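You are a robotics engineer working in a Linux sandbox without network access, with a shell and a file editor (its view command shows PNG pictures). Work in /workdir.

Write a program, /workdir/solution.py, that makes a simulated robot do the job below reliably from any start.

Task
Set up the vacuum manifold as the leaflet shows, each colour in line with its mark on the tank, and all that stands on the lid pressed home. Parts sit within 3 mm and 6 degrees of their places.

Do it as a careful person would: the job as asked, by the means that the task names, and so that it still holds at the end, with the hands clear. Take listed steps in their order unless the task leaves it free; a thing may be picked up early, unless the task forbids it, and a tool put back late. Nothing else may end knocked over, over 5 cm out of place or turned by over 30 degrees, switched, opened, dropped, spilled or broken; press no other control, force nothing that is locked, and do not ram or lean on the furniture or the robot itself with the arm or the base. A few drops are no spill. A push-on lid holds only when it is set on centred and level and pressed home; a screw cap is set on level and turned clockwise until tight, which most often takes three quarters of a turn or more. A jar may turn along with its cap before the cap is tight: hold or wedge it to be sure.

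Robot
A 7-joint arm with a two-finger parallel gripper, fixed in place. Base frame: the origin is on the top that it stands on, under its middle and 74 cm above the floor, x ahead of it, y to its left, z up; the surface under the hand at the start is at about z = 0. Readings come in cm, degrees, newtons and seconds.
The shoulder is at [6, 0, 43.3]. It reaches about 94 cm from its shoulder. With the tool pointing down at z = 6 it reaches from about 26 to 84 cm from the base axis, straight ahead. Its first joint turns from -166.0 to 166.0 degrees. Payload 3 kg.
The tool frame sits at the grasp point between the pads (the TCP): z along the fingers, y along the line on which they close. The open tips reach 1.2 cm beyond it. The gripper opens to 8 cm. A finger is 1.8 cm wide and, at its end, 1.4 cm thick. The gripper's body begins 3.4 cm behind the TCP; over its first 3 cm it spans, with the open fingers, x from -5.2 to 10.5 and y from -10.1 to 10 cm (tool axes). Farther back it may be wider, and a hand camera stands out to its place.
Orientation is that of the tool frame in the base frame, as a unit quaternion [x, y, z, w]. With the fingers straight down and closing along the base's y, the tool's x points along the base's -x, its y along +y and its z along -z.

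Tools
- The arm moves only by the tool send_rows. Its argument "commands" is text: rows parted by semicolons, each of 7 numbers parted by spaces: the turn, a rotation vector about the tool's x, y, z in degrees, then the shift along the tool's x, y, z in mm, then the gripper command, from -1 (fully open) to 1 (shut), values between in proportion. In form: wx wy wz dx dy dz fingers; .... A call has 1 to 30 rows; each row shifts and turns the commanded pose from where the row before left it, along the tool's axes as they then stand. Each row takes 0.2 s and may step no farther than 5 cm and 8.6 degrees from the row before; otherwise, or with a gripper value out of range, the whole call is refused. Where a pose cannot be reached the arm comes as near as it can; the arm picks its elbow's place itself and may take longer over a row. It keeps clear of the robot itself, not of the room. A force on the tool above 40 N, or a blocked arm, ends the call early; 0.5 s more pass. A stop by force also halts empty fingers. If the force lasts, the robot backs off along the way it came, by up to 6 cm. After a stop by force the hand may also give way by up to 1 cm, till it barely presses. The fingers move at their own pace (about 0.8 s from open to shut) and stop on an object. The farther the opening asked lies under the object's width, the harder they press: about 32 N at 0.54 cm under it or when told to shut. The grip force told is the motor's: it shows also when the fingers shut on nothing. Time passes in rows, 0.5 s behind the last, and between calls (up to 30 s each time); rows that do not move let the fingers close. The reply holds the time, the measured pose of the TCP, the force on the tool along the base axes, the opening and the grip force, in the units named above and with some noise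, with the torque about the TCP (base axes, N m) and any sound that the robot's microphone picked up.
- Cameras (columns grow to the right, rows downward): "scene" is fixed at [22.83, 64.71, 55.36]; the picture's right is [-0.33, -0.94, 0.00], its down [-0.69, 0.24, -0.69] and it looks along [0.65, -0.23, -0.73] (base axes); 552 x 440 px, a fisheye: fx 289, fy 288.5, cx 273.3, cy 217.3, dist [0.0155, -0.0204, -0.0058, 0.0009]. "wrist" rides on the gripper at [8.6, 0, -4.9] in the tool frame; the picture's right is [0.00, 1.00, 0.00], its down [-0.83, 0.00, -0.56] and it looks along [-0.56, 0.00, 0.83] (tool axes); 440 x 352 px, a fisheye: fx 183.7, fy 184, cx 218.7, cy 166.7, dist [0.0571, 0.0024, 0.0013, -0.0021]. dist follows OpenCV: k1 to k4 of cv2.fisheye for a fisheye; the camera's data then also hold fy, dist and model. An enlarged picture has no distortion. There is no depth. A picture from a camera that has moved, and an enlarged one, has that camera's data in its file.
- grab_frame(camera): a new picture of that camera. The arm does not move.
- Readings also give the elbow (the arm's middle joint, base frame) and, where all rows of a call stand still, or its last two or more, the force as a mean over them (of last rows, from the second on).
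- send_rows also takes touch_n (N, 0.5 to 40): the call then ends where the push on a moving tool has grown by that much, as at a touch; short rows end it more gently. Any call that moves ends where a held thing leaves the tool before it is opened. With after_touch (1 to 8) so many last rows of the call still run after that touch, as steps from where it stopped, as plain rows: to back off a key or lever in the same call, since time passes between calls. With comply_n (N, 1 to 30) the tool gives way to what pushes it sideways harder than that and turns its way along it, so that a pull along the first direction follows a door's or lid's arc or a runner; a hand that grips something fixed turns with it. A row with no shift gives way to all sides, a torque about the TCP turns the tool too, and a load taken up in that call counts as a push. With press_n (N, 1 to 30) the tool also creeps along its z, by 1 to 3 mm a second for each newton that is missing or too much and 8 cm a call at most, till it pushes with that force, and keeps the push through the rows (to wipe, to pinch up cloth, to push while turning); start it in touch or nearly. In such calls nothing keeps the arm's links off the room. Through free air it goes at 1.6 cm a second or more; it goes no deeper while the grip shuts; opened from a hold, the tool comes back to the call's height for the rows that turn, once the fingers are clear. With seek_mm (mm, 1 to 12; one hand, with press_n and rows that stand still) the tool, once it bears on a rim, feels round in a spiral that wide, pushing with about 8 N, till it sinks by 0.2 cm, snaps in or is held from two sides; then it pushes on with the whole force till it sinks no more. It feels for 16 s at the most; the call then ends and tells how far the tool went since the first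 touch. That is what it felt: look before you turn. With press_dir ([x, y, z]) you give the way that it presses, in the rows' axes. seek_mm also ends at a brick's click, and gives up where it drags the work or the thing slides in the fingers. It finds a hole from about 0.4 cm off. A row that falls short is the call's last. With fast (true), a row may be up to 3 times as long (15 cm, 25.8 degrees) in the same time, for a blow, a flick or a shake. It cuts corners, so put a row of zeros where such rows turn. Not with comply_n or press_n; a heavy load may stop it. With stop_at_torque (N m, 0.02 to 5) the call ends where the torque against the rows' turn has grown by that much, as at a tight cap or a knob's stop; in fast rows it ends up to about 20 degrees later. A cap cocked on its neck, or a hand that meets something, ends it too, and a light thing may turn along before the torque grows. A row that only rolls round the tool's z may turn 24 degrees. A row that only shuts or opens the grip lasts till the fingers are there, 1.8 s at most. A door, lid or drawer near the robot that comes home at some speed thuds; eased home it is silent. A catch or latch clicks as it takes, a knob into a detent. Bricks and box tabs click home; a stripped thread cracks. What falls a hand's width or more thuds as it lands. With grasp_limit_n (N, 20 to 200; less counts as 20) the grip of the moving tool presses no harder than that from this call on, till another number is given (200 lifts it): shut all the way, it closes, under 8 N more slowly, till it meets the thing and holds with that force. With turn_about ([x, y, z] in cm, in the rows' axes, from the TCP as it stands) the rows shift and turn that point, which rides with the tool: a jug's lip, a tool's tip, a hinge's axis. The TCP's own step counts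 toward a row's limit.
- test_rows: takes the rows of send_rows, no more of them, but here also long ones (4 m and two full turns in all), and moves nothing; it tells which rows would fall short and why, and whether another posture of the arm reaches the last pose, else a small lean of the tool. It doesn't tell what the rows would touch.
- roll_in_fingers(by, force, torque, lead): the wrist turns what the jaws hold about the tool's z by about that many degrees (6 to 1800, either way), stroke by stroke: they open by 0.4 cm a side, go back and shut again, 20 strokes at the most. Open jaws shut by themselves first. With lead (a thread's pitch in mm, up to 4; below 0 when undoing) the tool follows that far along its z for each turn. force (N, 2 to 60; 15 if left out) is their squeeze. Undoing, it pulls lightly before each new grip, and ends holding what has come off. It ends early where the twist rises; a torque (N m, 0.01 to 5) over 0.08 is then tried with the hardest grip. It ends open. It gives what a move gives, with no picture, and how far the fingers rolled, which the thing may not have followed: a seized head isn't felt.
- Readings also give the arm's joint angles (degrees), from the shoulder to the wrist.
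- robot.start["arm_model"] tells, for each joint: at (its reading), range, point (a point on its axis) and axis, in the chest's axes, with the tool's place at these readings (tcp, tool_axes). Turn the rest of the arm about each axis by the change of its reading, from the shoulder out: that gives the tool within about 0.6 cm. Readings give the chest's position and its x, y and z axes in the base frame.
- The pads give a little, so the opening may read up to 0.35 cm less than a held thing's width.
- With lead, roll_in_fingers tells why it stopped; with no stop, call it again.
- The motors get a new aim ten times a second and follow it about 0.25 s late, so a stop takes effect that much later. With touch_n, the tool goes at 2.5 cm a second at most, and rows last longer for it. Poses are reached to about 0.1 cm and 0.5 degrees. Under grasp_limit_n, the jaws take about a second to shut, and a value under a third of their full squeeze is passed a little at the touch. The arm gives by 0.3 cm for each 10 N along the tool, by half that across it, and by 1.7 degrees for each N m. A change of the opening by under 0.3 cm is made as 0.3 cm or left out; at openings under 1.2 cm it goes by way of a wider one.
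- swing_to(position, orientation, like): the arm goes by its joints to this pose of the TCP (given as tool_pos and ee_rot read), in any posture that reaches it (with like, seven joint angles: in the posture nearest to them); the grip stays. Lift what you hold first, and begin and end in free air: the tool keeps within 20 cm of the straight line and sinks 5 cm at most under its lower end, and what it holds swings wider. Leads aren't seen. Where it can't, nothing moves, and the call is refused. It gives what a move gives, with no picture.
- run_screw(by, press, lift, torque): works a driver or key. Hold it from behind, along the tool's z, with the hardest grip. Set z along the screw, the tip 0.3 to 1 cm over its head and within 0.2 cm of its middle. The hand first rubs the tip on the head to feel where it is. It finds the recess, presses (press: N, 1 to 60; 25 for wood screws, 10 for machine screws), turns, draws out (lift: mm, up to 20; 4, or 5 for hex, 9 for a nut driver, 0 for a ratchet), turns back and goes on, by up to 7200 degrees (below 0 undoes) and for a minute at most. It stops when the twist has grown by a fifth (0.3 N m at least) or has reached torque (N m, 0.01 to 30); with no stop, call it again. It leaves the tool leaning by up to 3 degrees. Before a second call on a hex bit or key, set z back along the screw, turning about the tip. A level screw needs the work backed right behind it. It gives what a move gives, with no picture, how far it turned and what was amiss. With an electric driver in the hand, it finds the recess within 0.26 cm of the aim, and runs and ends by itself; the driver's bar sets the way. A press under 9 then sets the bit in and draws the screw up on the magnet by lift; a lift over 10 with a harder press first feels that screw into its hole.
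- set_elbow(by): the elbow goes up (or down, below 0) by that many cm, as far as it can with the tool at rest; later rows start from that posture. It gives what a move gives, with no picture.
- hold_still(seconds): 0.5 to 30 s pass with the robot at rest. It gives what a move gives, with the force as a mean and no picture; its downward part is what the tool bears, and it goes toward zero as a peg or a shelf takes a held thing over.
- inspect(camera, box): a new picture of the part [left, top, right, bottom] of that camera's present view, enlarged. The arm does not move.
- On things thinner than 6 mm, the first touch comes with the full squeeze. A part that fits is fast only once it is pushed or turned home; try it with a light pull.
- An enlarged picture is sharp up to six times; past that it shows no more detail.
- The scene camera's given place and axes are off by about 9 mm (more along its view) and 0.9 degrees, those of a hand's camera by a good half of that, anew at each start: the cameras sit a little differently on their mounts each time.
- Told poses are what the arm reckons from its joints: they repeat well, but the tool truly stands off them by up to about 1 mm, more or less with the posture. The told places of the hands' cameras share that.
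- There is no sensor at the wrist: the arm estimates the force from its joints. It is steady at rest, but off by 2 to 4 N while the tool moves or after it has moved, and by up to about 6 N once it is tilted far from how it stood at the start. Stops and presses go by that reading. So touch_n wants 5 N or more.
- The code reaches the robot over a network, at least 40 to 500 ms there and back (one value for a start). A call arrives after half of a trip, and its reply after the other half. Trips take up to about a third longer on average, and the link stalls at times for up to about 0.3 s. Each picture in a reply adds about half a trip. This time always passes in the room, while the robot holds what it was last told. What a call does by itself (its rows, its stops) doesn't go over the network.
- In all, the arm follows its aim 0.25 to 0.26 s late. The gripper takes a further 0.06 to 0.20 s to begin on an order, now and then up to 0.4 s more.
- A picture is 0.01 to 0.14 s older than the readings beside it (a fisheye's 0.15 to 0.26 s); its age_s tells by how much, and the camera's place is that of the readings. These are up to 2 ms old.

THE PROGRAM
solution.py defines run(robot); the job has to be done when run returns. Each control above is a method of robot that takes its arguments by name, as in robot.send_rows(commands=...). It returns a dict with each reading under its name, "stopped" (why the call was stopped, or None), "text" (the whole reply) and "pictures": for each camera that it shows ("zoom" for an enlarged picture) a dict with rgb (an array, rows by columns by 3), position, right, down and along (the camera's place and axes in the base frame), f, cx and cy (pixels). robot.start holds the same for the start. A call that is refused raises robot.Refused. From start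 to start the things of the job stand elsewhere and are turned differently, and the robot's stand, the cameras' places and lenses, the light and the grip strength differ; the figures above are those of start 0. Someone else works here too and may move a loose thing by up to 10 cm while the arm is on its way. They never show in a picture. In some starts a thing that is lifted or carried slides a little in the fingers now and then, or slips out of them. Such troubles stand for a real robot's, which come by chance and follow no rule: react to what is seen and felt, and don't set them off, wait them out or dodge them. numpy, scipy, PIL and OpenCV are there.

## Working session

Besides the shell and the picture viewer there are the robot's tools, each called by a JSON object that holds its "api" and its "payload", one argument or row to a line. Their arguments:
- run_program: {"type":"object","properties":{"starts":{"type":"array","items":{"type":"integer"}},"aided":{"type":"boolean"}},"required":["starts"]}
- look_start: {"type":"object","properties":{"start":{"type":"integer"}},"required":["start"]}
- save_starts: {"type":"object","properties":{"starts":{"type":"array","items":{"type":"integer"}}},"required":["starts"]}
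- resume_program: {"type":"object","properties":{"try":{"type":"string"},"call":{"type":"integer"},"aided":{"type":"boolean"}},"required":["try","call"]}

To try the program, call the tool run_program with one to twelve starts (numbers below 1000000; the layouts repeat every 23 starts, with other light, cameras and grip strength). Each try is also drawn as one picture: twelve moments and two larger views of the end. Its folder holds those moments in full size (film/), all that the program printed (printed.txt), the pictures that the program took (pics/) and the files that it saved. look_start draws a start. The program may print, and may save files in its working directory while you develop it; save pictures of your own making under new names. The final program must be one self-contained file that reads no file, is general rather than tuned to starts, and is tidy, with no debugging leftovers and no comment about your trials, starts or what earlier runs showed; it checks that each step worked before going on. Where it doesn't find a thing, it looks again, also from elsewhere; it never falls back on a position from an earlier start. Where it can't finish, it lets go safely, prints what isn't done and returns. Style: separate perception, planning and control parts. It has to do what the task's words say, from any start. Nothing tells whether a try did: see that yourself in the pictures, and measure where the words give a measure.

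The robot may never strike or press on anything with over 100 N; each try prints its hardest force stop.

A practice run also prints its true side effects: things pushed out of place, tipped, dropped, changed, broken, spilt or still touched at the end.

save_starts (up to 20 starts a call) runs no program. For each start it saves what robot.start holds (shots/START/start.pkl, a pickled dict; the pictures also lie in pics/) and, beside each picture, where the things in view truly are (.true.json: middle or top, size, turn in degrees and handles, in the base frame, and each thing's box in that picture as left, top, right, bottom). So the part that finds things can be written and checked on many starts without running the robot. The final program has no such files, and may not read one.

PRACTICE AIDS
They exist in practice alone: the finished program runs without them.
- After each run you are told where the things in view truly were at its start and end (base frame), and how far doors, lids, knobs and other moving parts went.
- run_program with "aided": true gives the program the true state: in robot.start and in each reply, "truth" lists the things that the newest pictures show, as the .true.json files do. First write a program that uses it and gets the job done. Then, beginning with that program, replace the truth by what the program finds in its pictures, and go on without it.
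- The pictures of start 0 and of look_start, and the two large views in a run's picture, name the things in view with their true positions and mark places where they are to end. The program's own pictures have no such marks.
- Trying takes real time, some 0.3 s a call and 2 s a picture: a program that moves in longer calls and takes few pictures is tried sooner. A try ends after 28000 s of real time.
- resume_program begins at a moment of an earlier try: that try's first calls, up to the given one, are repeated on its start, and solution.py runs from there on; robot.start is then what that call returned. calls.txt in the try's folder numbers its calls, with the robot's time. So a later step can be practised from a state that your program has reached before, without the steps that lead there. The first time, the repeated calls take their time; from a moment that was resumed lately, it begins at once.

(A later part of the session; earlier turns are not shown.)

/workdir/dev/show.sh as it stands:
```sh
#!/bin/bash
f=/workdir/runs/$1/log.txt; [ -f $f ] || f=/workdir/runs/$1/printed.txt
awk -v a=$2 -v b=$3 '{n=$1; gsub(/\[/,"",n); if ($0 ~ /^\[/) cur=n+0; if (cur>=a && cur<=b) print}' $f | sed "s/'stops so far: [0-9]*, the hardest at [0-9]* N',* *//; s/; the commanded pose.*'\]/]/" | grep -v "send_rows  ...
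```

{"api": "run_program", "payload": {
  "starts": [29,30,31,32,33,34,35,36,37,38,39,40],
  "aided": true
}}

```text
start 29: the program ran to its end; ended at 695 s after 423 calls; force stops 0; side effects: none; picture: runs/018_start29/film.png
truly, at the start (base frame, cm): manifold tank middle [54.9, -17.9, 4.3], turned 178.0 degrees; vial carrier middle [85.6, -17.1, 3.2], turned 165.0 degrees; manifold lid middle [22.4, -24.5, 1.9], turned -179.0 degrees; red vial middle [70.7, -6.7, 3.3], turned -174.0 degrees; yellow vial middle [80.7, -5.7, 3.3], turned -174.0 degrees; green vial middle [65.8, -7.2, 3.3], turned -174.0 degrees; blue vial middle [75.7, -6.2, 3.3], turned -174.0 degrees; red tap middle [75.1, -0.4, 2.9], turned -174.0 degrees; red cartridge middle [27.3, -3.1, 4.3], turned -168.0 degrees; yellow tap middle [65.2, -1.5, 2.9], turned -174.0 degrees; yellow cartridge middle [37.1, -0.9, 4.3], turned -168.0 degrees; green tap middle [80.1, 0.1, 2.9], turned -174.0 degrees; green cartridge middle [32.2, -2.0, 4.3], turned -168.0 degrees; blue tap middle [70.1, -1.0, 2.9], turned -174.0 degrees; blue cartridge middle [42.0, 0.1, 4.3], turned -168.0 degrees; black stopper middle [40.8, 5.5, 2.3], turned -168.0 degrees
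truly, at the end (base frame, cm): manifold tank middle [54.9, -17.9, 4.3], turned 178.0 degrees; vial carrier middle [56.0, -17.8, 4.4], turned 178.0 degrees; manifold lid middle [55.8, -17.8, 9.9], turned 178.0 degrees; red vial middle [62.7, -18.0, 4.5], turned 119.0 degrees; yellow vial middle [59.6, -17.9, 4.5], turned -47.0 degrees; green vial middle [52.4, -17.6, 4.5], turned -137.0 degrees; red tap middle [62.6, -17.7, 11.7], turned 178.0 degrees; red cartridge middle [62.6, -18.0, 16.1], turned 178.0 degrees; yellow tap middle [59.4, -17.6, 11.7], turned 178.0 degrees; yellow cartridge middle [59.4, -17.9, 16.1], turned 177.0 degrees; green tap middle [52.2, -17.3, 11.7], turned 178.0 degrees; green cartridge middle [52.2, -17.6, 16.1], turned -24.0 degrees; blue tap middle [49.0, -17.2, 11.7], turned 177.0 degrees; blue cartridge middle [49.0, -17.5, 16.1], turned 177.0 degrees; black stopper middle [65.8, -18.1, 11.1], turned 133.0 degrees; black stopper middle [45.8, -17.4, 11.1], turned 102.0 degrees
snaps 11 events 8

start 30: the program ran to its end; ended at 889 s after 486 calls; force stops 2, the hardest at 40 N; side effects: none; picture: runs/018_start30/film.png
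truly, at the start (base frame, cm): manifold tank middle [51.7, -19.4, 4.3], turned 161.0 degrees; vial carrier middle [80.6, -27.8, 3.2], turned -144.0 degrees; manifold lid middle [21.4, -18.6, 1.9], turned -148.0 degrees; red vial middle [70.3, -4.1, 3.3], turned -168.0 degrees; yellow vial middle [80.1, -2.0, 3.3], turned -168.0 degrees; green vial middle [65.4, -5.1, 3.3], turned -168.0 degrees; blue vial middle [75.2, -3.0, 3.3], turned -168.0 degrees; red tap middle [74.0, 2.6, 2.9], turned -168.0 degrees; red cartridge middle [28.4, -4.7, 4.3], turned -171.0 degrees; yellow tap middle [64.2, 0.5, 2.9], turned -168.0 degrees; yellow cartridge middle [38.2, -3.1, 4.3], turned -171.0 degrees; green tap middle [78.9, 3.7, 2.9], turned -168.0 degrees; green cartridge middle [33.3, -3.9, 4.3], turned -171.0 degrees; blue tap middle [69.1, 1.6, 2.9], turned -168.0 degrees; blue cartridge middle [43.2, -2.3, 4.3], turned -171.0 degrees; black stopper middle [42.3, 3.2, 2.3], turned -171.0 degrees
truly, at the end (base frame, cm): manifold tank middle [51.7, -19.4, 4.3], turned 161.0 degrees; vial carrier middle [52.9, -19.8, 4.4], turned 161.0 degrees; manifold lid middle [52.6, -19.7, 9.9], turned 161.0 degrees; red tap middle [59.1, -21.6, 11.7], turned 161.0 degrees; red cartridge middle [59.0, -21.9, 16.1], turned -20.0 degrees; yellow tap middle [56.1, -20.6, 11.7], turned 160.0 degrees; yellow cartridge middle [56.0, -20.8, 16.1], turned -179.0 degrees; green tap middle [49.3, -18.2, 11.7], turned 162.0 degrees; green cartridge middle [49.2, -18.5, 16.1], turned 162.0 degrees; blue tap middle [46.3, -17.2, 11.7], turned 161.0 degrees; blue cartridge middle [46.2, -17.4, 16.1], turned -173.0 degrees; black stopper middle [43.1, -16.4, 11.1], turned 85.0 degrees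; vacuum gauge middle [52.6, -19.7, 12.6], turned 163.0 degrees; leaflet middle [44.1, -42.7, 13.3], turned -179.0 degrees; cartridge holder middle [35.3, -0.8, 0.9], turned -171.0 degrees
snaps 11 events 8

start 31: the program ran to its end; ended at 645 s after 387 calls; force stops 0; side effects: none; picture: runs/018_start31/film.png
truly, at the start (base frame, cm): manifold tank middle [23.3, -51.4, 4.3], turned 134.0 degrees; vial carrier middle [46.7, -67.0, 3.2], turned 117.0 degrees; manifold lid middle [4.2, -29.4, 1.9], turned 140.0 degrees; red vial middle [47.4, -48.8, 3.3], turned 119.0 degrees; yellow vial middle [52.3, -57.5, 3.3], turned 119.0 degrees; green vial middle [44.9, -44.4, 3.3], turned 119.0 degrees; blue vial middle [49.9, -53.1, 3.3], turned 119.0 degrees; red tap middle [54.9, -50.3, 2.9], turned 119.0 degrees; red cartridge middle [13.3, -22.8, 4.3], turned 129.0 degrees; yellow tap middle [50.0, -41.6, 2.9], turned 119.0 degrees; yellow cartridge middle [19.6, -30.5, 4.3], turned 129.0 degrees; green tap middle [57.4, -54.6, 2.9], turned 119.0 degrees; green cartridge middle [16.4, -26.7, 4.3], turned 129.0 degrees; blue tap middle [52.4, -45.9, 2.9], turned 119.0 degrees; blue cartridge middle [22.8, -34.4, 4.3], turned 129.0 degrees; black stopper middle [27.0, -30.9, 2.3], turned 129.0 degrees
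truly, at the end (base frame, cm): manifold tank middle [23.3, -51.5, 4.3], turned 134.0 degrees; vial carrier middle [24.1, -52.2, 4.4], turned 134.0 degrees; manifold lid middle [24.1, -52.1, 9.9], turned 134.0 degrees; red tap middle [29.0, -56.8, 11.7], turned 133.0 degrees; red cartridge middle [28.8, -57.1, 16.1], turned -47.0 degrees; yellow tap middle [26.8, -54.5, 11.7], turned 135.0 degrees; yellow cartridge middle [26.5, -54.7, 16.1], turned 133.0 degrees; green tap middle [21.8, -49.3, 11.7], turned 134.0 degrees; green cartridge middle [21.6, -49.5, 16.1], turned 134.0 degrees; blue tap middle [19.6, -47.0, 11.7], turned 133.0 degrees; blue cartridge middle [19.4, -47.2, 16.1], turned 155.0 degrees; black stopper middle [31.0, -59.4, 11.1], turned 88.0 degrees; black stopper middle [17.2, -44.9, 11.1], turned 56.0 degrees; vacuum gauge middle [24.1, -52.1, 12.6], turned 133.0 degrees; leaflet middle [13.4, -73.6, 13.3], turned 134.0 degrees; cartridge holder middle [20.2, -26.9, 0.9], turned 129.0 degrees
snaps 11 events 1

start 32: the program ran to its end; ended at 744 s after 290 calls; force stops 0; side effects: none; picture: runs/018_start32/film.png
truly, at the start (base frame, cm): manifold tank middle [51.8, -6.4, 4.3], turned -173.0 degrees; vial carrier middle [82.0, -6.2, 3.2], turned 159.0 degrees; manifold lid middle [22.7, -12.4, 1.9], turned 166.0 degrees; red vial middle [67.5, 10.2, 3.3], turned -176.0 degrees; yellow vial middle [77.4, 11.0, 3.3], turned -176.0 degrees; green vial middle [62.5, 9.9, 3.3], turned -176.0 degrees; blue vial middle [72.5, 10.6, 3.3], turned -176.0 degrees; red tap middle [72.0, 16.4, 2.9], turned -176.0 degrees; red cartridge middle [30.0, 10.0, 4.3], turned 161.0 degrees; yellow tap middle [62.1, 15.6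, 2.9], turned -176.0 degrees; yellow cartridge middle [39.4, 6.7, 4.3], turned 161.0 degrees; green tap middle [77.0, 16.7, 2.9], turned -176.0 degrees; green cartridge middle [34.7, 8.4, 4.3], turned 161.0 degrees; blue tap middle [67.0, 16.0, 2.9], turned -176.0 degrees; blue cartridge middle [44.1, 5.1, 4.3], turned 161.0 degrees; black stopper middle [41.2, 11.9, 2.3], turned 161.0 degrees
truly, at the end (base frame, cm): manifold tank middle [51.8, -6.4, 4.3], turned -173.0 degrees; vial carrier middle [52.9, -6.2, 4.4], turned -173.0 degrees; manifold lid middle [22.2, -12.1, 1.9], turned 167.0 degrees; red vial middle [59.6, -5.4, 4.5], turned 127.0 degrees; yellow vial middle [56.5, -5.8, 4.5], turned -128.0 degrees; green vial middle [49.3, -6.7, 4.5], turned 142.0 degrees; blue vial middle [46.1, -7.0, 4.5], turned 142.0 degrees; red tap middle [72.0, 16.4, 2.9], turned -176.0 degrees; red cartridge middle [30.0, 10.0, 4.3], turned 161.0 degrees; yellow tap middle [62.1, 15.6, 2.9], turned -176.0 degrees; yellow cartridge middle [39.4, 6.7, 4.3], turned 161.0 degrees; green tap middle [77.0, 16.7, 2.9], turned -176.0 degrees; green cartridge middle [34.7, 8.4, 4.3], turned 161.0 degrees; blue tap middle [67.0, 16.0, 2.9], turned -176.0 degrees; blue cartridge middle [44.1, 5.1, 4.3], turned 161.0 degrees; black stopper middle [46.0, 10.2, 2.3], turned 161.0 degrees
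snaps 0 events 11

start 33: the program ran to its end; ended at 623 s after 386 calls; force stops 0; side effects: none; picture: runs/018_start33/film.png
truly, at the start (base frame, cm): manifold tank middle [51.2, 25.1, 4.3], turned -145.0 degrees; vial carrier middle [72.3, 47.5, 3.2], turned -142.0 degrees; manifold lid middle [28.6, 2.7, 1.9], turned -144.0 degrees; red vial middle [44.1, 42.5, 3.3], turned -148.0 degrees; yellow vial middle [52.6, 47.8, 3.3], turned -148.0 degrees; green vial middle [39.9, 39.8, 3.3], turned -148.0 degrees; blue vial middle [48.3, 45.1, 3.3], turned -148.0 degrees; red tap middle [45.3, 50.0, 2.9], turned -148.0 degrees; red cartridge middle [19.9, 18.7, 4.3], turned -140.0 degrees; yellow tap middle [36.8, 44.7, 2.9], turned -148.0 degrees; yellow cartridge middle [27.5, 25.1, 4.3], turned -140.0 degrees; green tap middle [49.5, 52.7, 2.9], turned -148.0 degrees; green cartridge middle [23.7, 21.9, 4.3], turned -140.0 degrees; blue tap middle [41.0, 47.4, 2.9], turned -148.0 degrees; blue cartridge middle [31.4, 28.4, 4.3], turned -140.0 degrees; black stopper middle [27.8, 32.6, 2.3], turned -140.0 degrees
truly, at the end (base frame, cm): manifold tank middle [51.2, 25.1, 4.3], turned -145.0 degrees; vial carrier middle [52.3, 25.8, 4.4], turned -145.0 degrees; manifold lid middle [52.0, 25.5, 9.9], turned -145.0 degrees; red cartridge middle [57.6, 29.5, 16.1], turned -146.0 degrees; yellow tap middle [54.8, 27.8, 11.7], turned -142.0 degrees; yellow cartridge middle [55.0, 27.6, 16.1], turned -142.0 degrees; green tap middle [48.9, 23.7, 11.7], turned -145.0 degrees; green cartridge middle [49.1, 23.5, 16.1], turned -145.0 degrees; blue tap middle [46.3, 21.8, 11.7], turned -144.0 degrees; blue cartridge middle [46.5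, 21.6, 16.1], turned -124.0 degrees; black stopper middle [43.9, 19.7, 11.1], turned 140.0 degrees; vacuum gauge middle [52.0, 25.5, 12.6], turned -144.0 degrees; leaflet middle [69.1, 11.1, 13.3], turned -142.0 degrees; cartridge holder middle [23.9, 25.6, 0.9], turned -140.0 degrees; vial holder middle [44.8, 46.1, 0.9], turned -148.0 degrees
snaps 11 events 1

start 34: the program ran to its end; ended at 762 s after 473 calls; force stops 0; side effects: none; picture: runs/018_start34/film.png
truly, at the start (base frame, cm): manifold tank middle [53.0, -7.3, 4.3], turned 178.0 degrees; vial carrier middle [81.5, -9.5, 3.2], turned 171.0 degrees; manifold lid middle [23.1, -12.5, 1.9], turned 171.0 degrees; red vial middle [65.9, 7.2, 3.3], turned 164.0 degrees; yellow vial middle [75.5, 4.5, 3.3], turned 164.0 degrees; green vial middle [61.1, 8.6, 3.3], turned 164.0 degrees; blue vial middle [70.7, 5.9, 3.3], turned 164.0 degrees; red tap middle [72.3, 11.4, 2.9], turned 164.0 degrees; red cartridge middle [29.0, 8.0, 4.3], turned 162.0 degrees; yellow tap middle [62.6, 14.2, 2.9], turned 164.0 degrees; yellow cartridge middle [38.5, 5.0, 4.3], turned 162.0 degrees; green tap middle [77.1, 10.1, 2.9], turned 164.0 degrees; green cartridge middle [33.8, 6.5, 4.3], turned 162.0 degrees; blue tap middle [67.5, 12.8, 2.9], turned 164.0 degrees; blue cartridge middle [43.3, 3.4, 4.3], turned 162.0 degrees; black stopper middle [45.0, 8.7, 2.3], turned 162.0 degrees
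truly, at the end (base frame, cm): manifold tank middle [53.0, -7.3, 4.3], turned 178.0 degrees; vial carrier middle [53.9, -7.4, 4.4], turned 178.0 degrees; manifold lid middle [53.9, -7.5, 9.9], turned 178.0 degrees; red tap middle [60.7, -7.5, 11.7], turned 179.0 degrees; red cartridge middle [31.1, 8.0, 2.7], turned 101.0 degrees; yellow tap middle [57.5, -7.4, 11.7], turned 178.0 degrees; yellow cartridge middle [38.5, 5.0, 4.3], turned 162.0 degrees; green tap middle [50.3, -7.1, 11.7], turned 178.0 degrees; green cartridge middle [36.2, 4.2, 2.6], turned -134.0 degrees; blue tap middle [47.1, -7.0, 11.7], turned 178.0 degrees; blue cartridge middle [43.3, 3.4, 4.3], turned 162.0 degrees; black stopper middle [63.9, -7.9, 11.1], turned 133.0 degrees; vacuum gauge middle [53.9, -7.5, 12.6], turned 175.0 degrees; cartridge holder middle [37.0, 8.3, 0.9], turned 162.0 degrees
snaps 7 events 34

start 35: the program ran to its end; ended at 683 s after 385 calls; force stops 0; side effects: none; picture: runs/018_start35/film.png
truly, at the start (base frame, cm): manifold tank middle [24.1, -49.3, 4.3], turned 119.0 degrees; vial carrier middle [41.0, -71.5, 3.2], turned 160.0 degrees; manifold lid middle [3.3, -27.4, 1.9], turned 116.0 degrees; red vial middle [42.1, -44.4, 3.3], turned 137.0 degrees; yellow vial middle [49.4, -51.3, 3.3], turned 137.0 degrees; green vial middle [38.4, -41.0, 3.3], turned 137.0 degrees; blue vial middle [45.7, -47.8, 3.3], turned 137.0 degrees; red tap middle [49.7, -43.6, 2.9], turned 137.0 degrees; red cartridge middle [15.8, -21.9, 4.3], turned 134.0 degrees; yellow tap middle [42.4, -36.8, 2.9], turned 137.0 degrees; yellow cartridge middle [22.8, -29.0, 4.3], turned 134.0 degrees; green tap middle [53.3, -47.1, 2.9], turned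 137.0 degrees; green cartridge middle [19.3, -25.5, 4.3], turned 134.0 degrees; blue tap middle [46.1, -40.2, 2.9], turned 137.0 degrees; blue cartridge middle [26.3, -32.6, 4.3], turned 134.0 degrees; black stopper middle [30.3, -28.7, 2.3], turned 134.0 degrees
truly, at the end (base frame, cm): manifold tank middle [24.1, -49.3, 4.3], turned 119.0 degrees; vial carrier middle [24.8, -50.2, 4.4], turned 120.0 degrees; manifold lid middle [24.7, -50.0, 9.9], turned 119.0 degrees; red tap middle [28.3, -55.8, 11.7], turned 119.0 degrees; red cartridge middle [28.0, -56.0, 16.1], turned -82.0 degrees; yellow cartridge middle [26.5, -53.1, 16.1], turned 118.0 degrees; green tap middle [23.2, -46.7, 11.7], turned 119.0 degrees; green cartridge middle [22.9, -46.9, 16.1], turned 119.0 degrees; blue tap middle [21.6, -43.9, 11.7], turned 120.0 degrees; blue cartridge middle [21.4, -44.1, 16.1], turned 147.0 degrees; black stopper middle [29.6, -58.7, 11.1], turned 74.0 degrees; black stopper middle [19.8, -41.3, 11.1], turned 44.0 degrees; vacuum gauge middle [24.7, -50.0, 12.6], turned 119.0 degrees; leaflet middle [6.9, -65.9, 13.3], turned 134.0 degrees; cartridge holder middle [23.1, -25.3, 0.9], turned 134.0 degrees; vial holder middle [45.8, -44.1, 0.9], turned 137.0 degrees
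snaps 11 events 1

start 36: the program ran to its end; ended at 679 s after 400 calls; force stops 0; side effects: none; picture: runs/018_start36/film.png
truly, at the start (base frame, cm): manifold tank middle [48.8, 23.9, 4.3], turned -135.0 degrees; vial carrier middle [69.8, 46.3, 3.2], turned -129.0 degrees; manifold lid middle [29.3, 3.2, 1.9], turned -137.0 degrees; red vial middle [49.0, 43.2, 3.3], turned -147.0 degrees; yellow vial middle [57.4, 48.6, 3.3], turned -147.0 degrees; green vial middle [44.8, 40.5, 3.3], turned -147.0 degrees; blue vial middle [53.2, 45.9, 3.3], turned -147.0 degrees; red tap middle [50.0, 50.8, 2.9], turned -147.0 degrees; red cartridge middle [22.5, 17.3, 4.3], turned -145.0 degrees; yellow tap middle [41.6, 45.4, 2.9], turned -147.0 degrees; yellow cartridge middle [30.7, 23.0, 4.3], turned -145.0 degrees; green tap middle [54.2, 53.5, 2.9], turned -147.0 degrees; green cartridge middle [26.6, 20.2, 4.3], turned -145.0 degrees; blue tap middle [45.8, 48.1, 2.9], turned -147.0 degrees; blue cartridge middle [34.8, 25.9, 4.3], turned -145.0 degrees; black stopper middle [31.6, 30.4, 2.3], turned -145.0 degrees
truly, at the end (base frame, cm): manifold tank middle [48.8, 23.9, 4.3], turned -135.0 degrees; vial carrier middle [49.4, 24.6, 4.4], turned -134.0 degrees; manifold lid middle [49.4, 24.5, 9.9], turned -134.0 degrees; red cartridge middle [54.2, 29.4, 16.1], turned -135.0 degrees; yellow cartridge middle [52.0, 27.1, 16.1], turned -134.0 degrees; green tap middle [46.7, 22.1, 11.7], turned -135.0 degrees; green cartridge middle [46.9, 21.9, 16.1], turned -135.0 degrees; blue tap middle [44.5, 19.8, 11.7], turned -135.0 degrees; blue cartridge middle [44.7, 19.6, 16.1], turned -108.0 degrees; black stopper middle [42.5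, 17.3, 11.1], turned 149.0 degrees; vacuum gauge middle [49.4, 24.5, 12.6], turned -134.0 degrees; leaflet middle [67.2, 12.5, 13.3], turned -146.0 degrees; cartridge holder middle [27.0, 23.8, 0.9], turned -145.0 degrees; vial holder middle [49.6, 46.9, 0.9], turned -147.0 degrees
snaps 11 events 2

start 37: the program ran to its end; ended at 856 s after 450 calls; force stops 0; side effects: none; picture: runs/018_start37/film.png
truly, at the start (base frame, cm): manifold tank middle [33.1, -41.6, 4.3], turned 129.0 degrees; vial carrier middle [50.9, -62.4, 3.2], turned 132.0 degrees; manifold lid middle [6.2, -25.6, 1.9], turned 149.0 degrees; red vial middle [60.3, -50.6, 3.3], turned 151.0 degrees; yellow vial middle [69.0, -55.4, 3.3], turned 151.0 degrees; green vial middle [55.9, -48.1, 3.3], turned 151.0 degrees; blue vial middle [64.7, -53.0, 3.3], turned 151.0 degrees; red tap middle [67.5, -47.9, 2.9], turned 151.0 degrees; red cartridge middle [24.4, -13.1, 4.3], turned 129.0 degrees; yellow tap middle [58.7, -43.1, 2.9], turned 151.0 degrees; yellow cartridge middle [30.6, -20.9, 4.3], turned 129.0 degrees; green tap middle [71.9, -50.4, 2.9], turned 151.0 degrees; green cartridge middle [27.5, -17.0, 4.3], turned 129.0 degrees; blue tap middle [63.1, -45.5, 2.9], turned 151.0 degrees; blue cartridge middle [33.8, -24.8, 4.3], turned 129.0 degrees; black stopper middle [38.1, -21.3, 2.3], turned 129.0 degrees
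truly, at the end (base frame, cm): manifold tank middle [33.1, -41.6, 4.3], turned 129.0 degrees; vial carrier middle [33.9, -42.4, 4.4], turned 130.0 degrees; manifold lid middle [33.8, -42.3, 9.9], turned 129.0 degrees; red tap middle [38.3, -47.3, 11.7], turned 130.0 degrees; red cartridge middle [38.1, -47.5, 16.1], turned -93.0 degrees; yellow tap middle [36.3, -44.9, 11.7], turned 129.0 degrees; yellow cartridge middle [36.1, -45.1, 16.1], turned 130.0 degrees; green tap middle [31.7, -39.3, 11.7], turned 129.0 degrees; green cartridge middle [31.5, -39.5, 16.1], turned 129.0 degrees; blue tap middle [29.7, -36.8, 11.7], turned 129.0 degrees; blue cartridge middle [29.5, -37.0, 16.1], turned 151.0 degrees; black stopper middle [40.1, -50.0, 11.1], turned 110.0 degrees; black stopper middle [27.4, -34.6, 11.1], turned 51.0 degrees; vacuum gauge middle [33.8, -42.3, 12.6], turned 129.0 degrees; leaflet middle [24.3, -66.0, 13.3], turned 150.0 degrees; cartridge holder middle [31.2, -17.2, 0.9], turned 129.0 degrees
snaps 11 events 8

start 38: the program ran to its end; ended at 11 s after 8 calls; force stops 0; side effects: none; picture: runs/018_start38/film.png
truly, at the start (base frame, cm): manifold tank middle [19.0, 52.5, 4.3], turned -96.0 degrees; vial carrier middle [18.4, 81.1, 3.2], turned -65.0 degrees; manifold lid middle [20.3, 21.3, 1.9], turned -68.0 degrees; red vial middle [3.5, 64.0, 3.3], turned -63.0 degrees; yellow vial middle [-1.1, 72.9, 3.3], turned -63.0 degrees; green vial middle [5.8, 59.6, 3.3], turned -63.0 degrees; blue vial middle [1.2, 68.5, 3.3], turned -63.0 degrees; red tap middle [-3.9, 65.8, 2.9], turned -63.0 degrees; red cartridge middle [7.0, 32.1, 4.3], turned -74.0 degrees; yellow tap middle [0.6, 56.9, 2.9], turned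 -63.0 degrees; yellow cartridge middle [4.3, 41.7, 4.3], turned -74.0 degrees; green tap middle [-6.2, 70.3, 2.9], turned -63.0 degrees; green cartridge middle [5.6, 36.9, 4.3], turned -74.0 degrees; blue tap middle [-1.7, 61.4, 2.9], turned -63.0 degrees; blue cartridge middle [2.9, 46.6, 4.3], turned -74.0 degrees; black stopper middle [-2.4, 45.1, 2.3], turned -74.0 degrees
truly, at the end (base frame, cm): manifold tank middle [19.0, 52.5, 4.3], turned -96.0 degrees; vial carrier middle [18.4, 81.1, 3.2], turned -65.0 degrees; manifold lid middle [20.3, 21.3, 1.9], turned -68.0 degrees; red vial middle [3.5, 64.0, 3.3], turned -63.0 degrees; yellow vial middle [-1.1, 72.9, 3.3], turned -63.0 degrees; green vial middle [5.8, 59.6, 3.3], turned -63.0 degrees; blue vial middle [1.2, 68.5, 3.3], turned -63.0 degrees; red tap middle [-3.9, 65.8, 2.9], turned -63.0 degrees; red cartridge middle [7.0, 32.1, 4.3], turned -74.0 degrees; yellow tap middle [0.6, 56.9, 2.9], turned -63.0 degrees; yellow cartridge middle [4.3, 41.7, 4.3], turned -74.0 degrees; green tap middle [-6.2, 70.3, 2.9], turned -63.0 degrees; green cartridge middle [5.6, 36.9, 4.3], turned -74.0 degrees; blue tap middle [-1.7, 61.4, 2.9], turned -63.0 degrees; blue cartridge middle [2.9, 46.6, 4.3], turned -74.0 degrees; black stopper middle [-2.4, 45.1, 2.3], turned -74.0 degrees
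snaps 0 events 2

start 39: the program ran to its end; ended at 705 s after 451 calls; force stops 0; side effects: none; picture: runs/018_start39/film.png
truly, at the start (base frame, cm): manifold tank middle [41.3, -36.3, 4.3], turned 136.0 degrees; vial carrier middle [59.4, -59.7, 3.2], turned 137.0 degrees; manifold lid middle [23.7, -14.8, 1.9], turned 133.0 degrees; red vial middle [64.8, -41.9, 3.3], turned 121.0 degrees; yellow vial middle [69.9, -50.5, 3.3], turned 121.0 degrees; green vial middle [62.2, -37.6, 3.3], turned 121.0 degrees; blue vial middle [67.3, -46.2, 3.3], turned 121.0 degrees; red tap middle [72.3, -43.2, 2.9], turned 121.0 degrees; red cartridge middle [33.0, -5.4, 4.3], turned 123.0 degrees; yellow tap middle [67.2, -34.6, 2.9], turned 121.0 degrees; yellow cartridge middle [38.3, -13.8, 4.3], turned 123.0 degrees; green tap middle [74.8, -47.5, 2.9], turned 121.0 degrees; green cartridge middle [35.6, -9.6, 4.3], turned 123.0 degrees; blue tap middle [69.7, -38.9, 2.9], turned 121.0 degrees; blue cartridge middle [41.0, -18.1, 4.3], turned 123.0 degrees; black stopper middle [45.7, -15.1, 2.3], turned 123.0 degrees
truly, at the end (base frame, cm): manifold tank middle [41.3, -36.3, 4.3], turned 136.0 degrees; vial carrier middle [42.1, -37.2, 4.4], turned 136.0 degrees; manifold lid middle [41.8, -37.0, 9.9], turned 136.0 degrees; red tap middle [46.9, -41.6, 11.7], turned 139.0 degrees; red cartridge middle [32.9, -5.4, 4.3], turned 145.0 degrees; yellow tap middle [44.6, -39.3, 11.8], turned 146.0 degrees; yellow cartridge middle [38.3, -13.8, 4.3], turned 123.0 degrees; green tap middle [39.4, -34.4, 11.7], turned 136.0 degrees; green cartridge middle [35.6, -9.6, 4.3], turned 123.0 degrees; blue tap middle [37.1, -32.1, 11.7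], turned 136.0 degrees; blue cartridge middle [41.0, -18.1, 4.3], turned 123.0 degrees; black stopper middle [49.1, -44.0, 11.1], turned 91.0 degrees; vacuum gauge middle [41.8, -37.0, 12.6], turned 136.0 degrees; cartridge holder middle [39.3, -10.3, 0.9], turned 123.0 degrees
snaps 6 events 28

start 40: the program ran to its end; ended at 704 s after 425 calls; force stops 0; side effects: none; picture: runs/018_start40/film.png
truly, at the start (base frame, cm): manifold tank middle [52.2, -16.2, 4.3], turned -177.0 degrees; vial carrier middle [80.6, -18.3, 3.2], turned 159.0 degrees; manifold lid middle [23.4, -17.9, 1.9], turned -170.0 degrees; red vial middle [75.4, -3.1, 3.3], turned -157.0 degrees; yellow vial middle [84.6, 0.8, 3.3], turned -157.0 degrees; green vial middle [70.8, -5.0, 3.3], turned -157.0 degrees; blue vial middle [80.0, -1.2, 3.3], turned -157.0 degrees; red tap middle [77.8, 4.2, 2.9], turned -157.0 degrees; red cartridge middle [35.3, -4.7, 4.3], turned -160.0 degrees; yellow tap middle [68.6, 0.3, 2.9], turned -157.0 degrees; yellow cartridge middle [44.7, -1.2, 4.3], turned -160.0 degrees; green tap middle [82.4, 6.1, 2.9], turned -157.0 degrees; green cartridge middle [40.0, -3.0, 4.3], turned -160.0 degrees; blue tap middle [73.2, 2.2, 2.9], turned -157.0 degrees; blue cartridge middle [49.4, 0.5, 4.3], turned -160.0 degrees; black stopper middle [47.5, 5.7, 2.3], turned -160.0 degrees
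truly, at the end (base frame, cm): manifold tank middle [52.2, -16.3, 4.3], turned -177.0 degrees; vial carrier middle [53.3, -16.2, 4.4], turned -178.0 degrees; manifold lid middle [53.1, -16.2, 9.9], turned -177.0 degrees; red tap middle [59.9, -15.6, 11.7], turned -177.0 degrees; red cartridge middle [59.9, -15.9, 16.1], turned -160.0 degrees; yellow tap middle [56.7, -15.7, 11.7], turned -177.0 degrees; yellow cartridge middle [56.7, -16.0, 16.1], turned -177.0 degrees; green tap middle [49.5, -16.1, 11.7], turned -178.0 degrees; green cartridge middle [49.6, -16.4, 16.1], turned -153.0 degrees; blue tap middle [46.3, -16.3, 11.7], turned -176.0 degrees; blue cartridge middle [46.3, -16.6, 16.1], turned -177.0 degrees; black stopper middle [63.1, -15.7, 11.1], turned 138.0 degrees; black stopper middle [43.1, -16.8, 11.1], turned 107.0 degrees; vacuum gauge middle [53.1, -16.2, 12.6], turned -178.0 degrees; leaflet middle [59.3, -39.8, 13.3], turned -172.0 degrees; cartridge holder middle [41.4, 0.5, 0.9], turned -160.0 degrees
snaps 11 events 10
```

```bash
cd /workdir; for d in runs/018_start*; do echo "== $d"; cut -c1-170 $d/events.txt; done
```

```text
== runs/018_start29
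123    TRUE held lid [ 0.01 -0.02  0.3 ] yaw -0.4 tilt 0/0.2
123 slid lid [-0.02 -0.05 -0.38 -0.11  0.16 -0.39]
146 slid gauge [-0.   -0.   -0.49 -0.   -0.    0.  ]
217    TRUE held red tap [ 0.12 -0.05  0.15] yaw 25.1 tilt 1/0.3
225 twist red tap -23.5
265 twist yellow tap 3.6
328 sought tap True [-0.04 -0.02  0.03]
421 The manifold is set up.
== runs/018_start30
35    TRUE held carrier [-0.04  0.05  0.34] yaw -0.4 tilt 0/0.1
35 slid carrier [-0.03  0.02 -0.28  0.1  -0.01  0.16]
53 stopped in row 10: the force on the tool passed its limit at 40 N (the [-26.7, 30.1, 2.6, 138.0, -4.8, 3.8, -0.9]
87 sought carrier False [ 0.19 -0.09  7.38]
88 Trying again, because the carrier did not go in.
100 Trying again, because the carrier is not where it was.
320 stopped in row 4: the force on the tool passed its limit at 40 N (the  [-16.8, 32.0, -5.3, 120.6, 6.1, 27.6, -8.1]
484 The manifold is set up.
== runs/018_start31
385 The manifold is set up.
== runs/018_start32
84    TRUE held green vial [ 0.05 -0.13  0.3 ] yaw -0.3 tilt 0/0.0
84 slid green vial [ 0.   -0.   -0.35 -0.   -0.   -0.  ]
121 Trying again, because the tank is not where it was.
144 Trying again, because the tank is not where it was.
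167 Trying again, because the tank is not where it was.
190 Trying again, because the tank is not where it was.
213 Trying again, because the tank is not where it was.
236 Trying again, because the tank is not where it was.
258 Trying again, because the tank is not where it was.
281 Trying again, because the tank is not where it was.
281 Stopped, because the lid could not be put in its place. Not in place: lid, gauge, stopper, stopper, red tap, yellow tap, green tap, blue tap, red cartridge, yel
== runs/018_start33
384 The manifold is set up.
== runs/018_start34
143 slid gauge [ 0.   -0.   -0.28  0.    0.   -0.  ]
222 twist red tap -3.1
261 twist yellow tap 3.3
346 slid red cartridge [ 0.    0.   -0.28 -0.    0.    0.  ]
360 sought cartridge True [-0.29  0.2  -0.11]
365 Trying again, because the red cartridge did not go in.
370    TRUE held red cartridge [ 0.35 -0.02 -0.03] yaw -0.0 tilt 8/0.2
370    TRUE held-after red cartridge [ 0.42 -0.02 -0.37] yaw -0.0 tilt 8/0.2
370 slid red cartridge [-0.    0.   -0.35  0.    0.    0.  ]
373    TRUE held red cartridge [ 0.49 -0.04 -0.41] yaw 0.5 tilt 7/0.4
380 Trying again, because the red cartridge did not go in.
385    TRUE held red cartridge [ 0.61  0.02 -0.46] yaw -0.0 tilt 11/0.3
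385    TRUE held-after red cartridge [ 0.7   0.02 -0.87] yaw -0.0 tilt 11/0.3
385 slid red cartridge [-0.    0.   -0.42 -0.   -0.   -0.  ]
388    TRUE held red cartridge [ 0.72 -0.02 -0.89] yaw 0.4 tilt 11/0.1
395 Trying again, because the red cartridge did not go in.
399    TRUE held red cartridge [ 0.85 -0.04 -0.84] yaw 0.3 tilt 12/0.1
402    TRUE held red cartridge [ 0.87  0.01 -0.87] yaw 1.0 tilt 13/0.3
409 Trying again, because the red cartridge did not go in.
413    TRUE held red cartridge [ 1.    0.02 -0.89] yaw 0.9 tilt 16/0.0
416    TRUE held red cartridge [ 1.    0.02 -0.97] yaw 0.4 tilt 16/0.1
420 heard: pop [-1.7, 31.6, -5.4, 118.0, 2.3, 42.4, -7.2]
423 Trying again, because the red cartridge did not go in.
427    TRUE held red cartridge [ 0.84 -0.01 -0.93] yaw 0.4 tilt 12/0.2
430    TRUE held red cartridge [ 0.84  0.02 -1.  ] yaw 0.4 tilt 12/0.3
437 Trying again, because the red cartridge did not go in.
441    TRUE held red cartridge [ 0.91 -0.   -1.04] yaw 0.4 tilt 15/0.2
444    TRUE held red cartridge [ 0.91 -0.03 -1.  ] yaw 0.4 tilt 15/0.4
450 heard: pop [-2.3, 31.3, -5.2, 118.6, 1.9, 41.5, -7.4]
451 Trying again, because the red cartridge did not go in.
455    TRUE held red cartridge [ 0.78  0.04 -1.04] yaw 1.0 tilt 12/0.7
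458    TRUE held red cartridge [ 0.78  0.01 -1.02] yaw 1.4 tilt 12/0.2
465 Trying again, because the red cartridge did not go in.
465 Stopped, because the red cartridge could not be put in its place. Not in place: red cartridge, yellow cartridge, green cartridge, blue cartridge.
== runs/018_start35
383 The manifold is set up.
== runs/018_start36
219 twist red tap 3.7
397 The manifold is set up.
== runs/018_start37
148 slid gauge [-0.    0.   -0.35  0.    0.   -0.  ]
160 twist gauge 3.7
231    TRUE held red tap [ 0.14 -0.04  0.  ] yaw 13.9 tilt 1/0.0
239 twist red tap -13.6
279 twist yellow tap 3.6
311    TRUE held green tap [ 0.09 -0.08  0.03] yaw 23.6 tilt 1/0.3
320 twist green tap -22.9
448 The manifold is set up.
== runs/018_start38
5 out of reach, approached as far as the arm can: row 2 (row 2: the arm  [-4.6, -76.2, 80.3, 90.3, 64.7, 113.4, -39.9]
5 Stopped, because the arm fell short of its aim. Not in place: all parts.
== runs/018_start39
324    TRUE held red cartridge [0.16 0.06 0.33] yaw 0.2 tilt 3/0.3
328    TRUE held red cartridge [0.22 0.08 0.28] yaw 0.3 tilt 3/0.3
328    TRUE held-after red cartridge [ 0.27  0.08 -0.07] yaw 0.3 tilt 3/0.3
328 slid red cartridge [ 0.    0.   -0.35 -0.   -0.   -0.  ]
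335 sought cartridge True [-0.18  0.27 -0.18]
340 Trying again, because the red cartridge did not go in.
345    TRUE held red cartridge [ 0.57  0.01 -0.29] yaw 0.2 tilt 10/0.2
345    TRUE held-after red cartridge [ 0.63  0.01 -0.7 ] yaw 0.2 tilt 10/0.2
345 slid red cartridge [-0.    0.   -0.42  0.   -0.    0.  ]
348    TRUE held red cartridge [ 0.59  0.03 -0.68] yaw 0.4 tilt 10/0.4
355 Trying again, because the red cartridge did not go in.
359    TRUE held red cartridge [ 0.78  0.02 -0.98] yaw 0.2 tilt 13/0.0
362    TRUE held red cartridge [ 0.77  0.07 -1.  ] yaw 0.2 tilt 13/0.0
369 Trying again, because the red cartridge did not go in.
373    TRUE held red cartridge [ 0.97  0.08 -1.11] yaw 1.2 tilt 17/0.0
376    TRUE held red cartridge [ 0.99  0.08 -1.17] yaw 1.2 tilt 17/0.0
379 heard: pop, pop [-33.5, 34.5, -12.3, 113.5, 9.9, 40.7, -10.5]
383 Trying again, because the red cartridge did not go in.
388    TRUE held red cartridge [ 0.84  0.06 -1.22] yaw 4.2 tilt 12/0.2
388 slid red cartridge [-0.    0.   -1.61 -0.   -0.    0.  ]
392 slid red cartridge [-0.01  0.   -1.68  0.   -0.    0.  ]
399 Trying again, because the red cartridge did not go in.
405 slid red cartridge [-0.   -0.   -0.63  0.    0.   -0.  ]
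415 Trying again, because the red cartridge did not go in.
429 Trying again, because the red cartridge did not go in.
437 slid red cartridge [-0.01 -0.   -1.54 -0.   -0.   -0.  ]
444 Trying again, because the red cartridge did not go in.
444 Stopped, because the red cartridge could not be put in its place. Not in place: red cartridge, yellow cartridge, green cartridge, blue cartridge.
== runs/018_start40
28 Trying again, because the carrier is not where it was.
279    TRUE held green tap [ 0.19 -0.05  0.02] yaw 24.8 tilt 1/0.2
282    TRUE held green tap [ 0.19 -0.04  0.  ] yaw 24.8 tilt 1/0.2
290 twist green tap -25.4
319    TRUE held blue tap [ 0.09  0.01 -0.01] yaw -27.6 tilt 1/0.2
322    TRUE held blue tap [ 0.07 -0.   -0.04] yaw -28.1 tilt 1/0.1
330 twist blue tap 27.0
377    TRUE held yellow cartridge [ 0.06 -0.    0.26] yaw -0.4 tilt 0/0.3
380    TRUE held yellow cartridge [0.07 0.01 0.28] yaw -0.4 tilt 0/0.3
423 The manifold is set up.
```

```bash
cd /workdir; dev/show.sh 018_start38 0 10 260; cat runs/018_start38/calls.txt | cut -c1-200; echo; dev/show.sh 018_start32 105 146 200
```

```text
[4 6]    fit candidates tank sup 0.87 n 136 [ 0.04 -0.03 -0.05 -0.    0.    0.04]
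[5 8]       ~  ["out of reach, approached as far as the arm can: row 2 (row 2: the arm would meet the robot's body; short by 1.1 cm and 1.0 degrees)"] [-22.03, 51.66, 38.57] F [-0.3, -1.3, 1.1] op 8.02
[5 8] EVENT out of reach, approached as far as the arm can: row 2 (row 2: the arm  [-4.6, -76.2, 80.3, 90.3, 64.7, 113.4, -39.9]
[5 8] PRINT Stopped, because the arm fell short of its aim. Not in place: all parts.
[6 10] END tank [19.24 54.34  0.  ] 84.4
[6 10] cpu 1 wall 22 snaps 0
1 1.2 s send_rows
2 6.5 s send_rows
3 6.6 s grab_frame
4 7.3 s inspect
5 8.5 s send_rows
6 10.5 s send_rows

[105 158]    sweep blue vial [-0.  0.]
[105 158]    TRUE held blue vial [ 0.01 -0.03  0.03] yaw 0.2 tilt 0/0.2
[105 158]    lower vial home [46.27 -7.01  7.47]
[107 162]       ~  ['stopped in row 8: TOUCH'] [46.25, -7.0, 7.5] F [-0.6, -1.0, 2.0] op 1.48
[107 162]    LOWERED vial True [-0.02  0.01  0.03] [-0.6, -1.0, 2.0]
[110 165]    fit stands_right blue vial sup 0.59 n 43 [ 0.11 -0.03  0.16  0.02  0.34 -0.  ]
[110 165]    TRUE seated blue vial [ 0.11 -0.09  0.02] yaw 0.3 tilt 0/0.0
[110 165] GRASP lid [  20.93  -36.48    3.42 -203.13   12.  ] ways 17 20
[114 178]    fit locate lid sup 0.76 n 176 [ 0.05 -0.06 -0.11 -0.    0.   -0.08]
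[119 190] SWING [-44.7, -3.2, 17.5, 147.4, -2.7, 47.5, -192.0] [-32.2, -3.2, 5.0, 147.5, -3.7, 47.4, -191.3] [0.04 0.03 0.02] None
[121 193]    fit locate tank sup 0.00 n 0 [0. 0. 0. 0. 0. 0.]
[121 193] PRINT Trying again, because the tank is not where it was.
[122 195] SWING [-11.1, 5.9, 22.9, 136.1, -1.3, 50.0, -174.2] [6.8, 5.5, 5.0, 136.1, 1.0, 50.0, -175.9] [-0.01  0.01 -0.03] None
[127 225]       ~  ['stopped in row 26: TOUCH'] [22.67, -12.24, 4.18] F [-1.2, -0.8, -3.0] op 2.46
[133 237]    fit candidates tank sup 0.90 n 136 [ 0.11  0.08  0.07 -0.    0.    0.05]
[133 237] GRASP lid [  20.86  -36.39    3.31 -202.96   12.  ] ways 17 20
[134 240] SWING [-37.0, 0.7, 29.7, 119.6, -0.2, 79.5, 0.2] [-37.0, 0.8, 29.7, 119.6, -0.3, 79.5, 0.2] [ 0.02  0.01 -0.07] None
[137 250]    fit locate lid sup 0.77 n 181 [ 0.11 -0.09 -0.07 -0.    0.   -0.08]
[142 262] SWING [-43.5, -3.5, 16.4, 147.7, -2.6, 47.3, -192.0] [-31.0, -3.5, 3.9, 147.6, -3.6, 47.5, -191.2] [ 0.02 -0.01 -0.03] None
[144 266]    fit locate tank sup 0.00 n 0 [0. 0. 0. 0. 0. 0.]
[144 266] PRINT Trying again, because the tank is not where it was.
[145 267] SWING [-10.2, 5.7, 21.9, 136.0, -0.9, 50.3, -174.4] [9.8, 5.2, 2.0, 136.1, 1.6, 50.4, -176.3] [-0.03  0.01  0.04] None
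```

```bash
cd /workdir; dev/show.sh 018_start30 22 60 200; dev/show.sh 018_start30 85 112 200; echo; dev/show.sh 018_start30 308 326 200
```

```text
[23 36]    fit locate carrier sup 0.90 n 191 [ 0.21  0.16  0.07 -0.   -0.    0.04]
[29 49]    fit locate tank sup 0.91 n 135 [-0.11 -0.    0.04  0.    0.    0.06]
[30 49]    sweep carrier [ 0. -0.]
[30 49]    fit locate_held carrier sup 0.74 n 101 [ 0.01 -0.01  0.02  0.06  0.29 -0.34]
[30 49]    TRUE held carrier [-0.05  0.01  0.09] yaw -0.5 tilt 0/0.3
[30 49]    TRUE held-after carrier [-0.07  0.03  0.08] yaw -0.8 tilt 0/0.2
[32 52]    fit locate tank sup 0.91 n 269 [-0.01  0.02  0.    0.    0.    0.  ]
[34 55]    sweep carrier [-0.28 -0.  ]
[35 55]    fit locate_held carrier sup 0.69 n 101 [-0.03 -0.01  0.    0.08  0.01 -0.17]
[35 55] EVENT    TRUE held carrier [-0.04  0.05  0.34] yaw -0.4 tilt 0/0.1
[35 55]    TRUE held-after carrier [-0.05  0.07  0.06] yaw -0.5 tilt 0/0.1
[35 55] EVENT slid carrier [-0.03  0.02 -0.28  0.1  -0.01  0.16]
[35 55]    lower carrier home [ 52.78 -19.77   7.77]
[37 60]       ~  ['stopped in row 9: TOUCH'] [52.8, -19.78, 12.36] F [2.5, -0.5, -0.8] op 1.36
[38 61]       ~ 10 [] [52.65, -19.67, 11.7] F [0.1, -0.9, 4.6] op 1.36
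[41 66]       ~  ['stopped in row 10: TOUCH'] [52.97, -19.84, 11.84] F [0.6, 0.2, -1.0] op 1.36
[42 68]       ~ 10 [] [52.85, -19.73, 11.42] F [-0.3, -0.4, 8.1] op 1.36
[45 74]       ~  ['stopped in row 10: TOUCH'] [52.84, -19.63, 11.54] F [1.4, -1.2, -1.4] op 1.36
[46 76]       ~ 10 [] [52.73, -19.56, 11.38] F [0.4, -2.2, 6.6] op 1.36
[49 81]       ~  ['stopped in row 10: TOUCH'] [52.65, -19.63, 11.39] F [1.1, -0.2, 3.2] op 1.36
[50 83]       ~ 10 [] [52.63, -19.63, 11.39] F [0.6, -0.1, 8.2] op 1.36
[53 88]       ~  ['stopped in row 10: the force on the tool passed its limit at 40 N (the readings are from after the stop)'] [52.58, -19.75, 11.41] F [2.1, -1.8, -0.8] op 1.36
[53 88] EVENT stopped in row 10: the force on the tool passed its limit at 40 N (the [-26.7, 30.1, 2.6, 138.0, -4.8, 3.8, -0.9]
[54 90]       ~ 10 [] [52.59, -19.76, 11.4] F [0.8, -1.3, 6.5] op 1.36
[57 95]       ~  ['stopped in row 10: TOUCH'] [52.6, -19.84, 11.38] F [2.0, -1.5, 2.0] op 1.36
[58 97]       ~ 10 [] [52.61, -19.85, 11.38] F [0.5, -0.9, 7.5] op 1.36
[85 145]       ~  ['stopped in row 11: TOUCH'] [53.06, -19.96, 11.47] F [-2.8, -0.2, 2.4] op 1.36
[86 147]       ~ 10 [] [53.01, -19.93, 11.45] F [-3.0, -0.2, 10.9] op 1.36
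[87 148]    LOWERED carrier False [ 0.19 -0.09  7.38] [1.1, 0.1, -2.5]
[87 148] EVENT sought carrier False [ 0.19 -0.09  7.38]
[88 150] PRINT Trying again, because the carrier did not go in.
[93 171]       ~  ['stopped in row 13: TOUCH'] [80.73, -27.74, 6.91] F [0.9, 1.2, 3.9] op 1.36
[94 173] GRASP carrier [ 79.64 -20.45   6.31 -56.51   8.  ] ways 12 11
[97 177]    fit locate carrier sup 0.90 n 190 [-0.02  0.04  0.07 -0.   -0.    0.23]
[100 184] PRINT Trying again, because the carrier is not where it was.
[104 190]    fit candidates carrier sup 0.92 n 194 [-0.18  0.04  0.01 -0.   -0.   -0.06]
[107 199]    fit locate carrier sup 0.93 n 159 [ 0.12 -0.04  0.07  0.   -0.    0.03]
[111 209] GRASP carrier [ 79.8  -24.03   6.26 -60.22  11.8 ] ways 12 11

[309 580]       ~  ['stopped in row 8: TOUCH'] [59.34, -22.01, 13.68] F [0.5, -0.6, 3.9] op 1.22
[309 580]    LOWERED tap True [ 0.02 -0.05  0.13] [0.5, -0.6, 3.9]
[314 587]    fit locate lid sup 0.74 n 192 [ 0.03  0.09 -0.04 -0.   -0.    0.13]
[315 587]    fit read_turn red tap sup 0.52 n 66 [-0.02  0.01  0.02 -0.    0.   -0.  ]
[315 587]    fit read_turn red tap sup 0.89 n 29 [ 0.   -0.01 -0.    0.    0.   -0.22]
[315 587] TURN red tap -0.2
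[315 587]    TRUE turn red tap [-0.    0.02 -0.04] yaw -0.2 tilt 0/0.0
[317 590]    fit locate lid sup 0.64 n 232 [ 0.01 -0.06 -0.01 -0.   -0.   -0.09]
[319 594]       ~  ['stopped in row 11: TOUCH'] [59.16, -21.94, 14.96] F [0.1, 0.1, 2.1] op 0.0
[320 596]       ~ 20 ['heard: snap', 'stopped in row 4: the force on the tool passed its limit at 40 N (the readings are from after the stop)'] [59.19, -22.0, 14.82] F [-0.1, -0.5, 1.6] op 0.34
[320 596] EVENT stopped in row 4: the force on the tool passed its limit at 40 N (the  [-16.8, 32.0, -5.3, 120.6, 6.1, 27.6, -8.1]
[321 598]       ~ 2 [] [59.19, -22.0, 14.82] F [-0.4, -0.2, 2.2] op 0.0
[322 599] press_on red tap 1
[322 599] GRASP yellow tap [ 58.3    0.13   4.73 -12.33   0.  ] ways 13 12
[325 605]    fit locate vial tray sup 0.83 n 180 [ 0.03 -0.07  0.13 -0.    0.    0.04]
```

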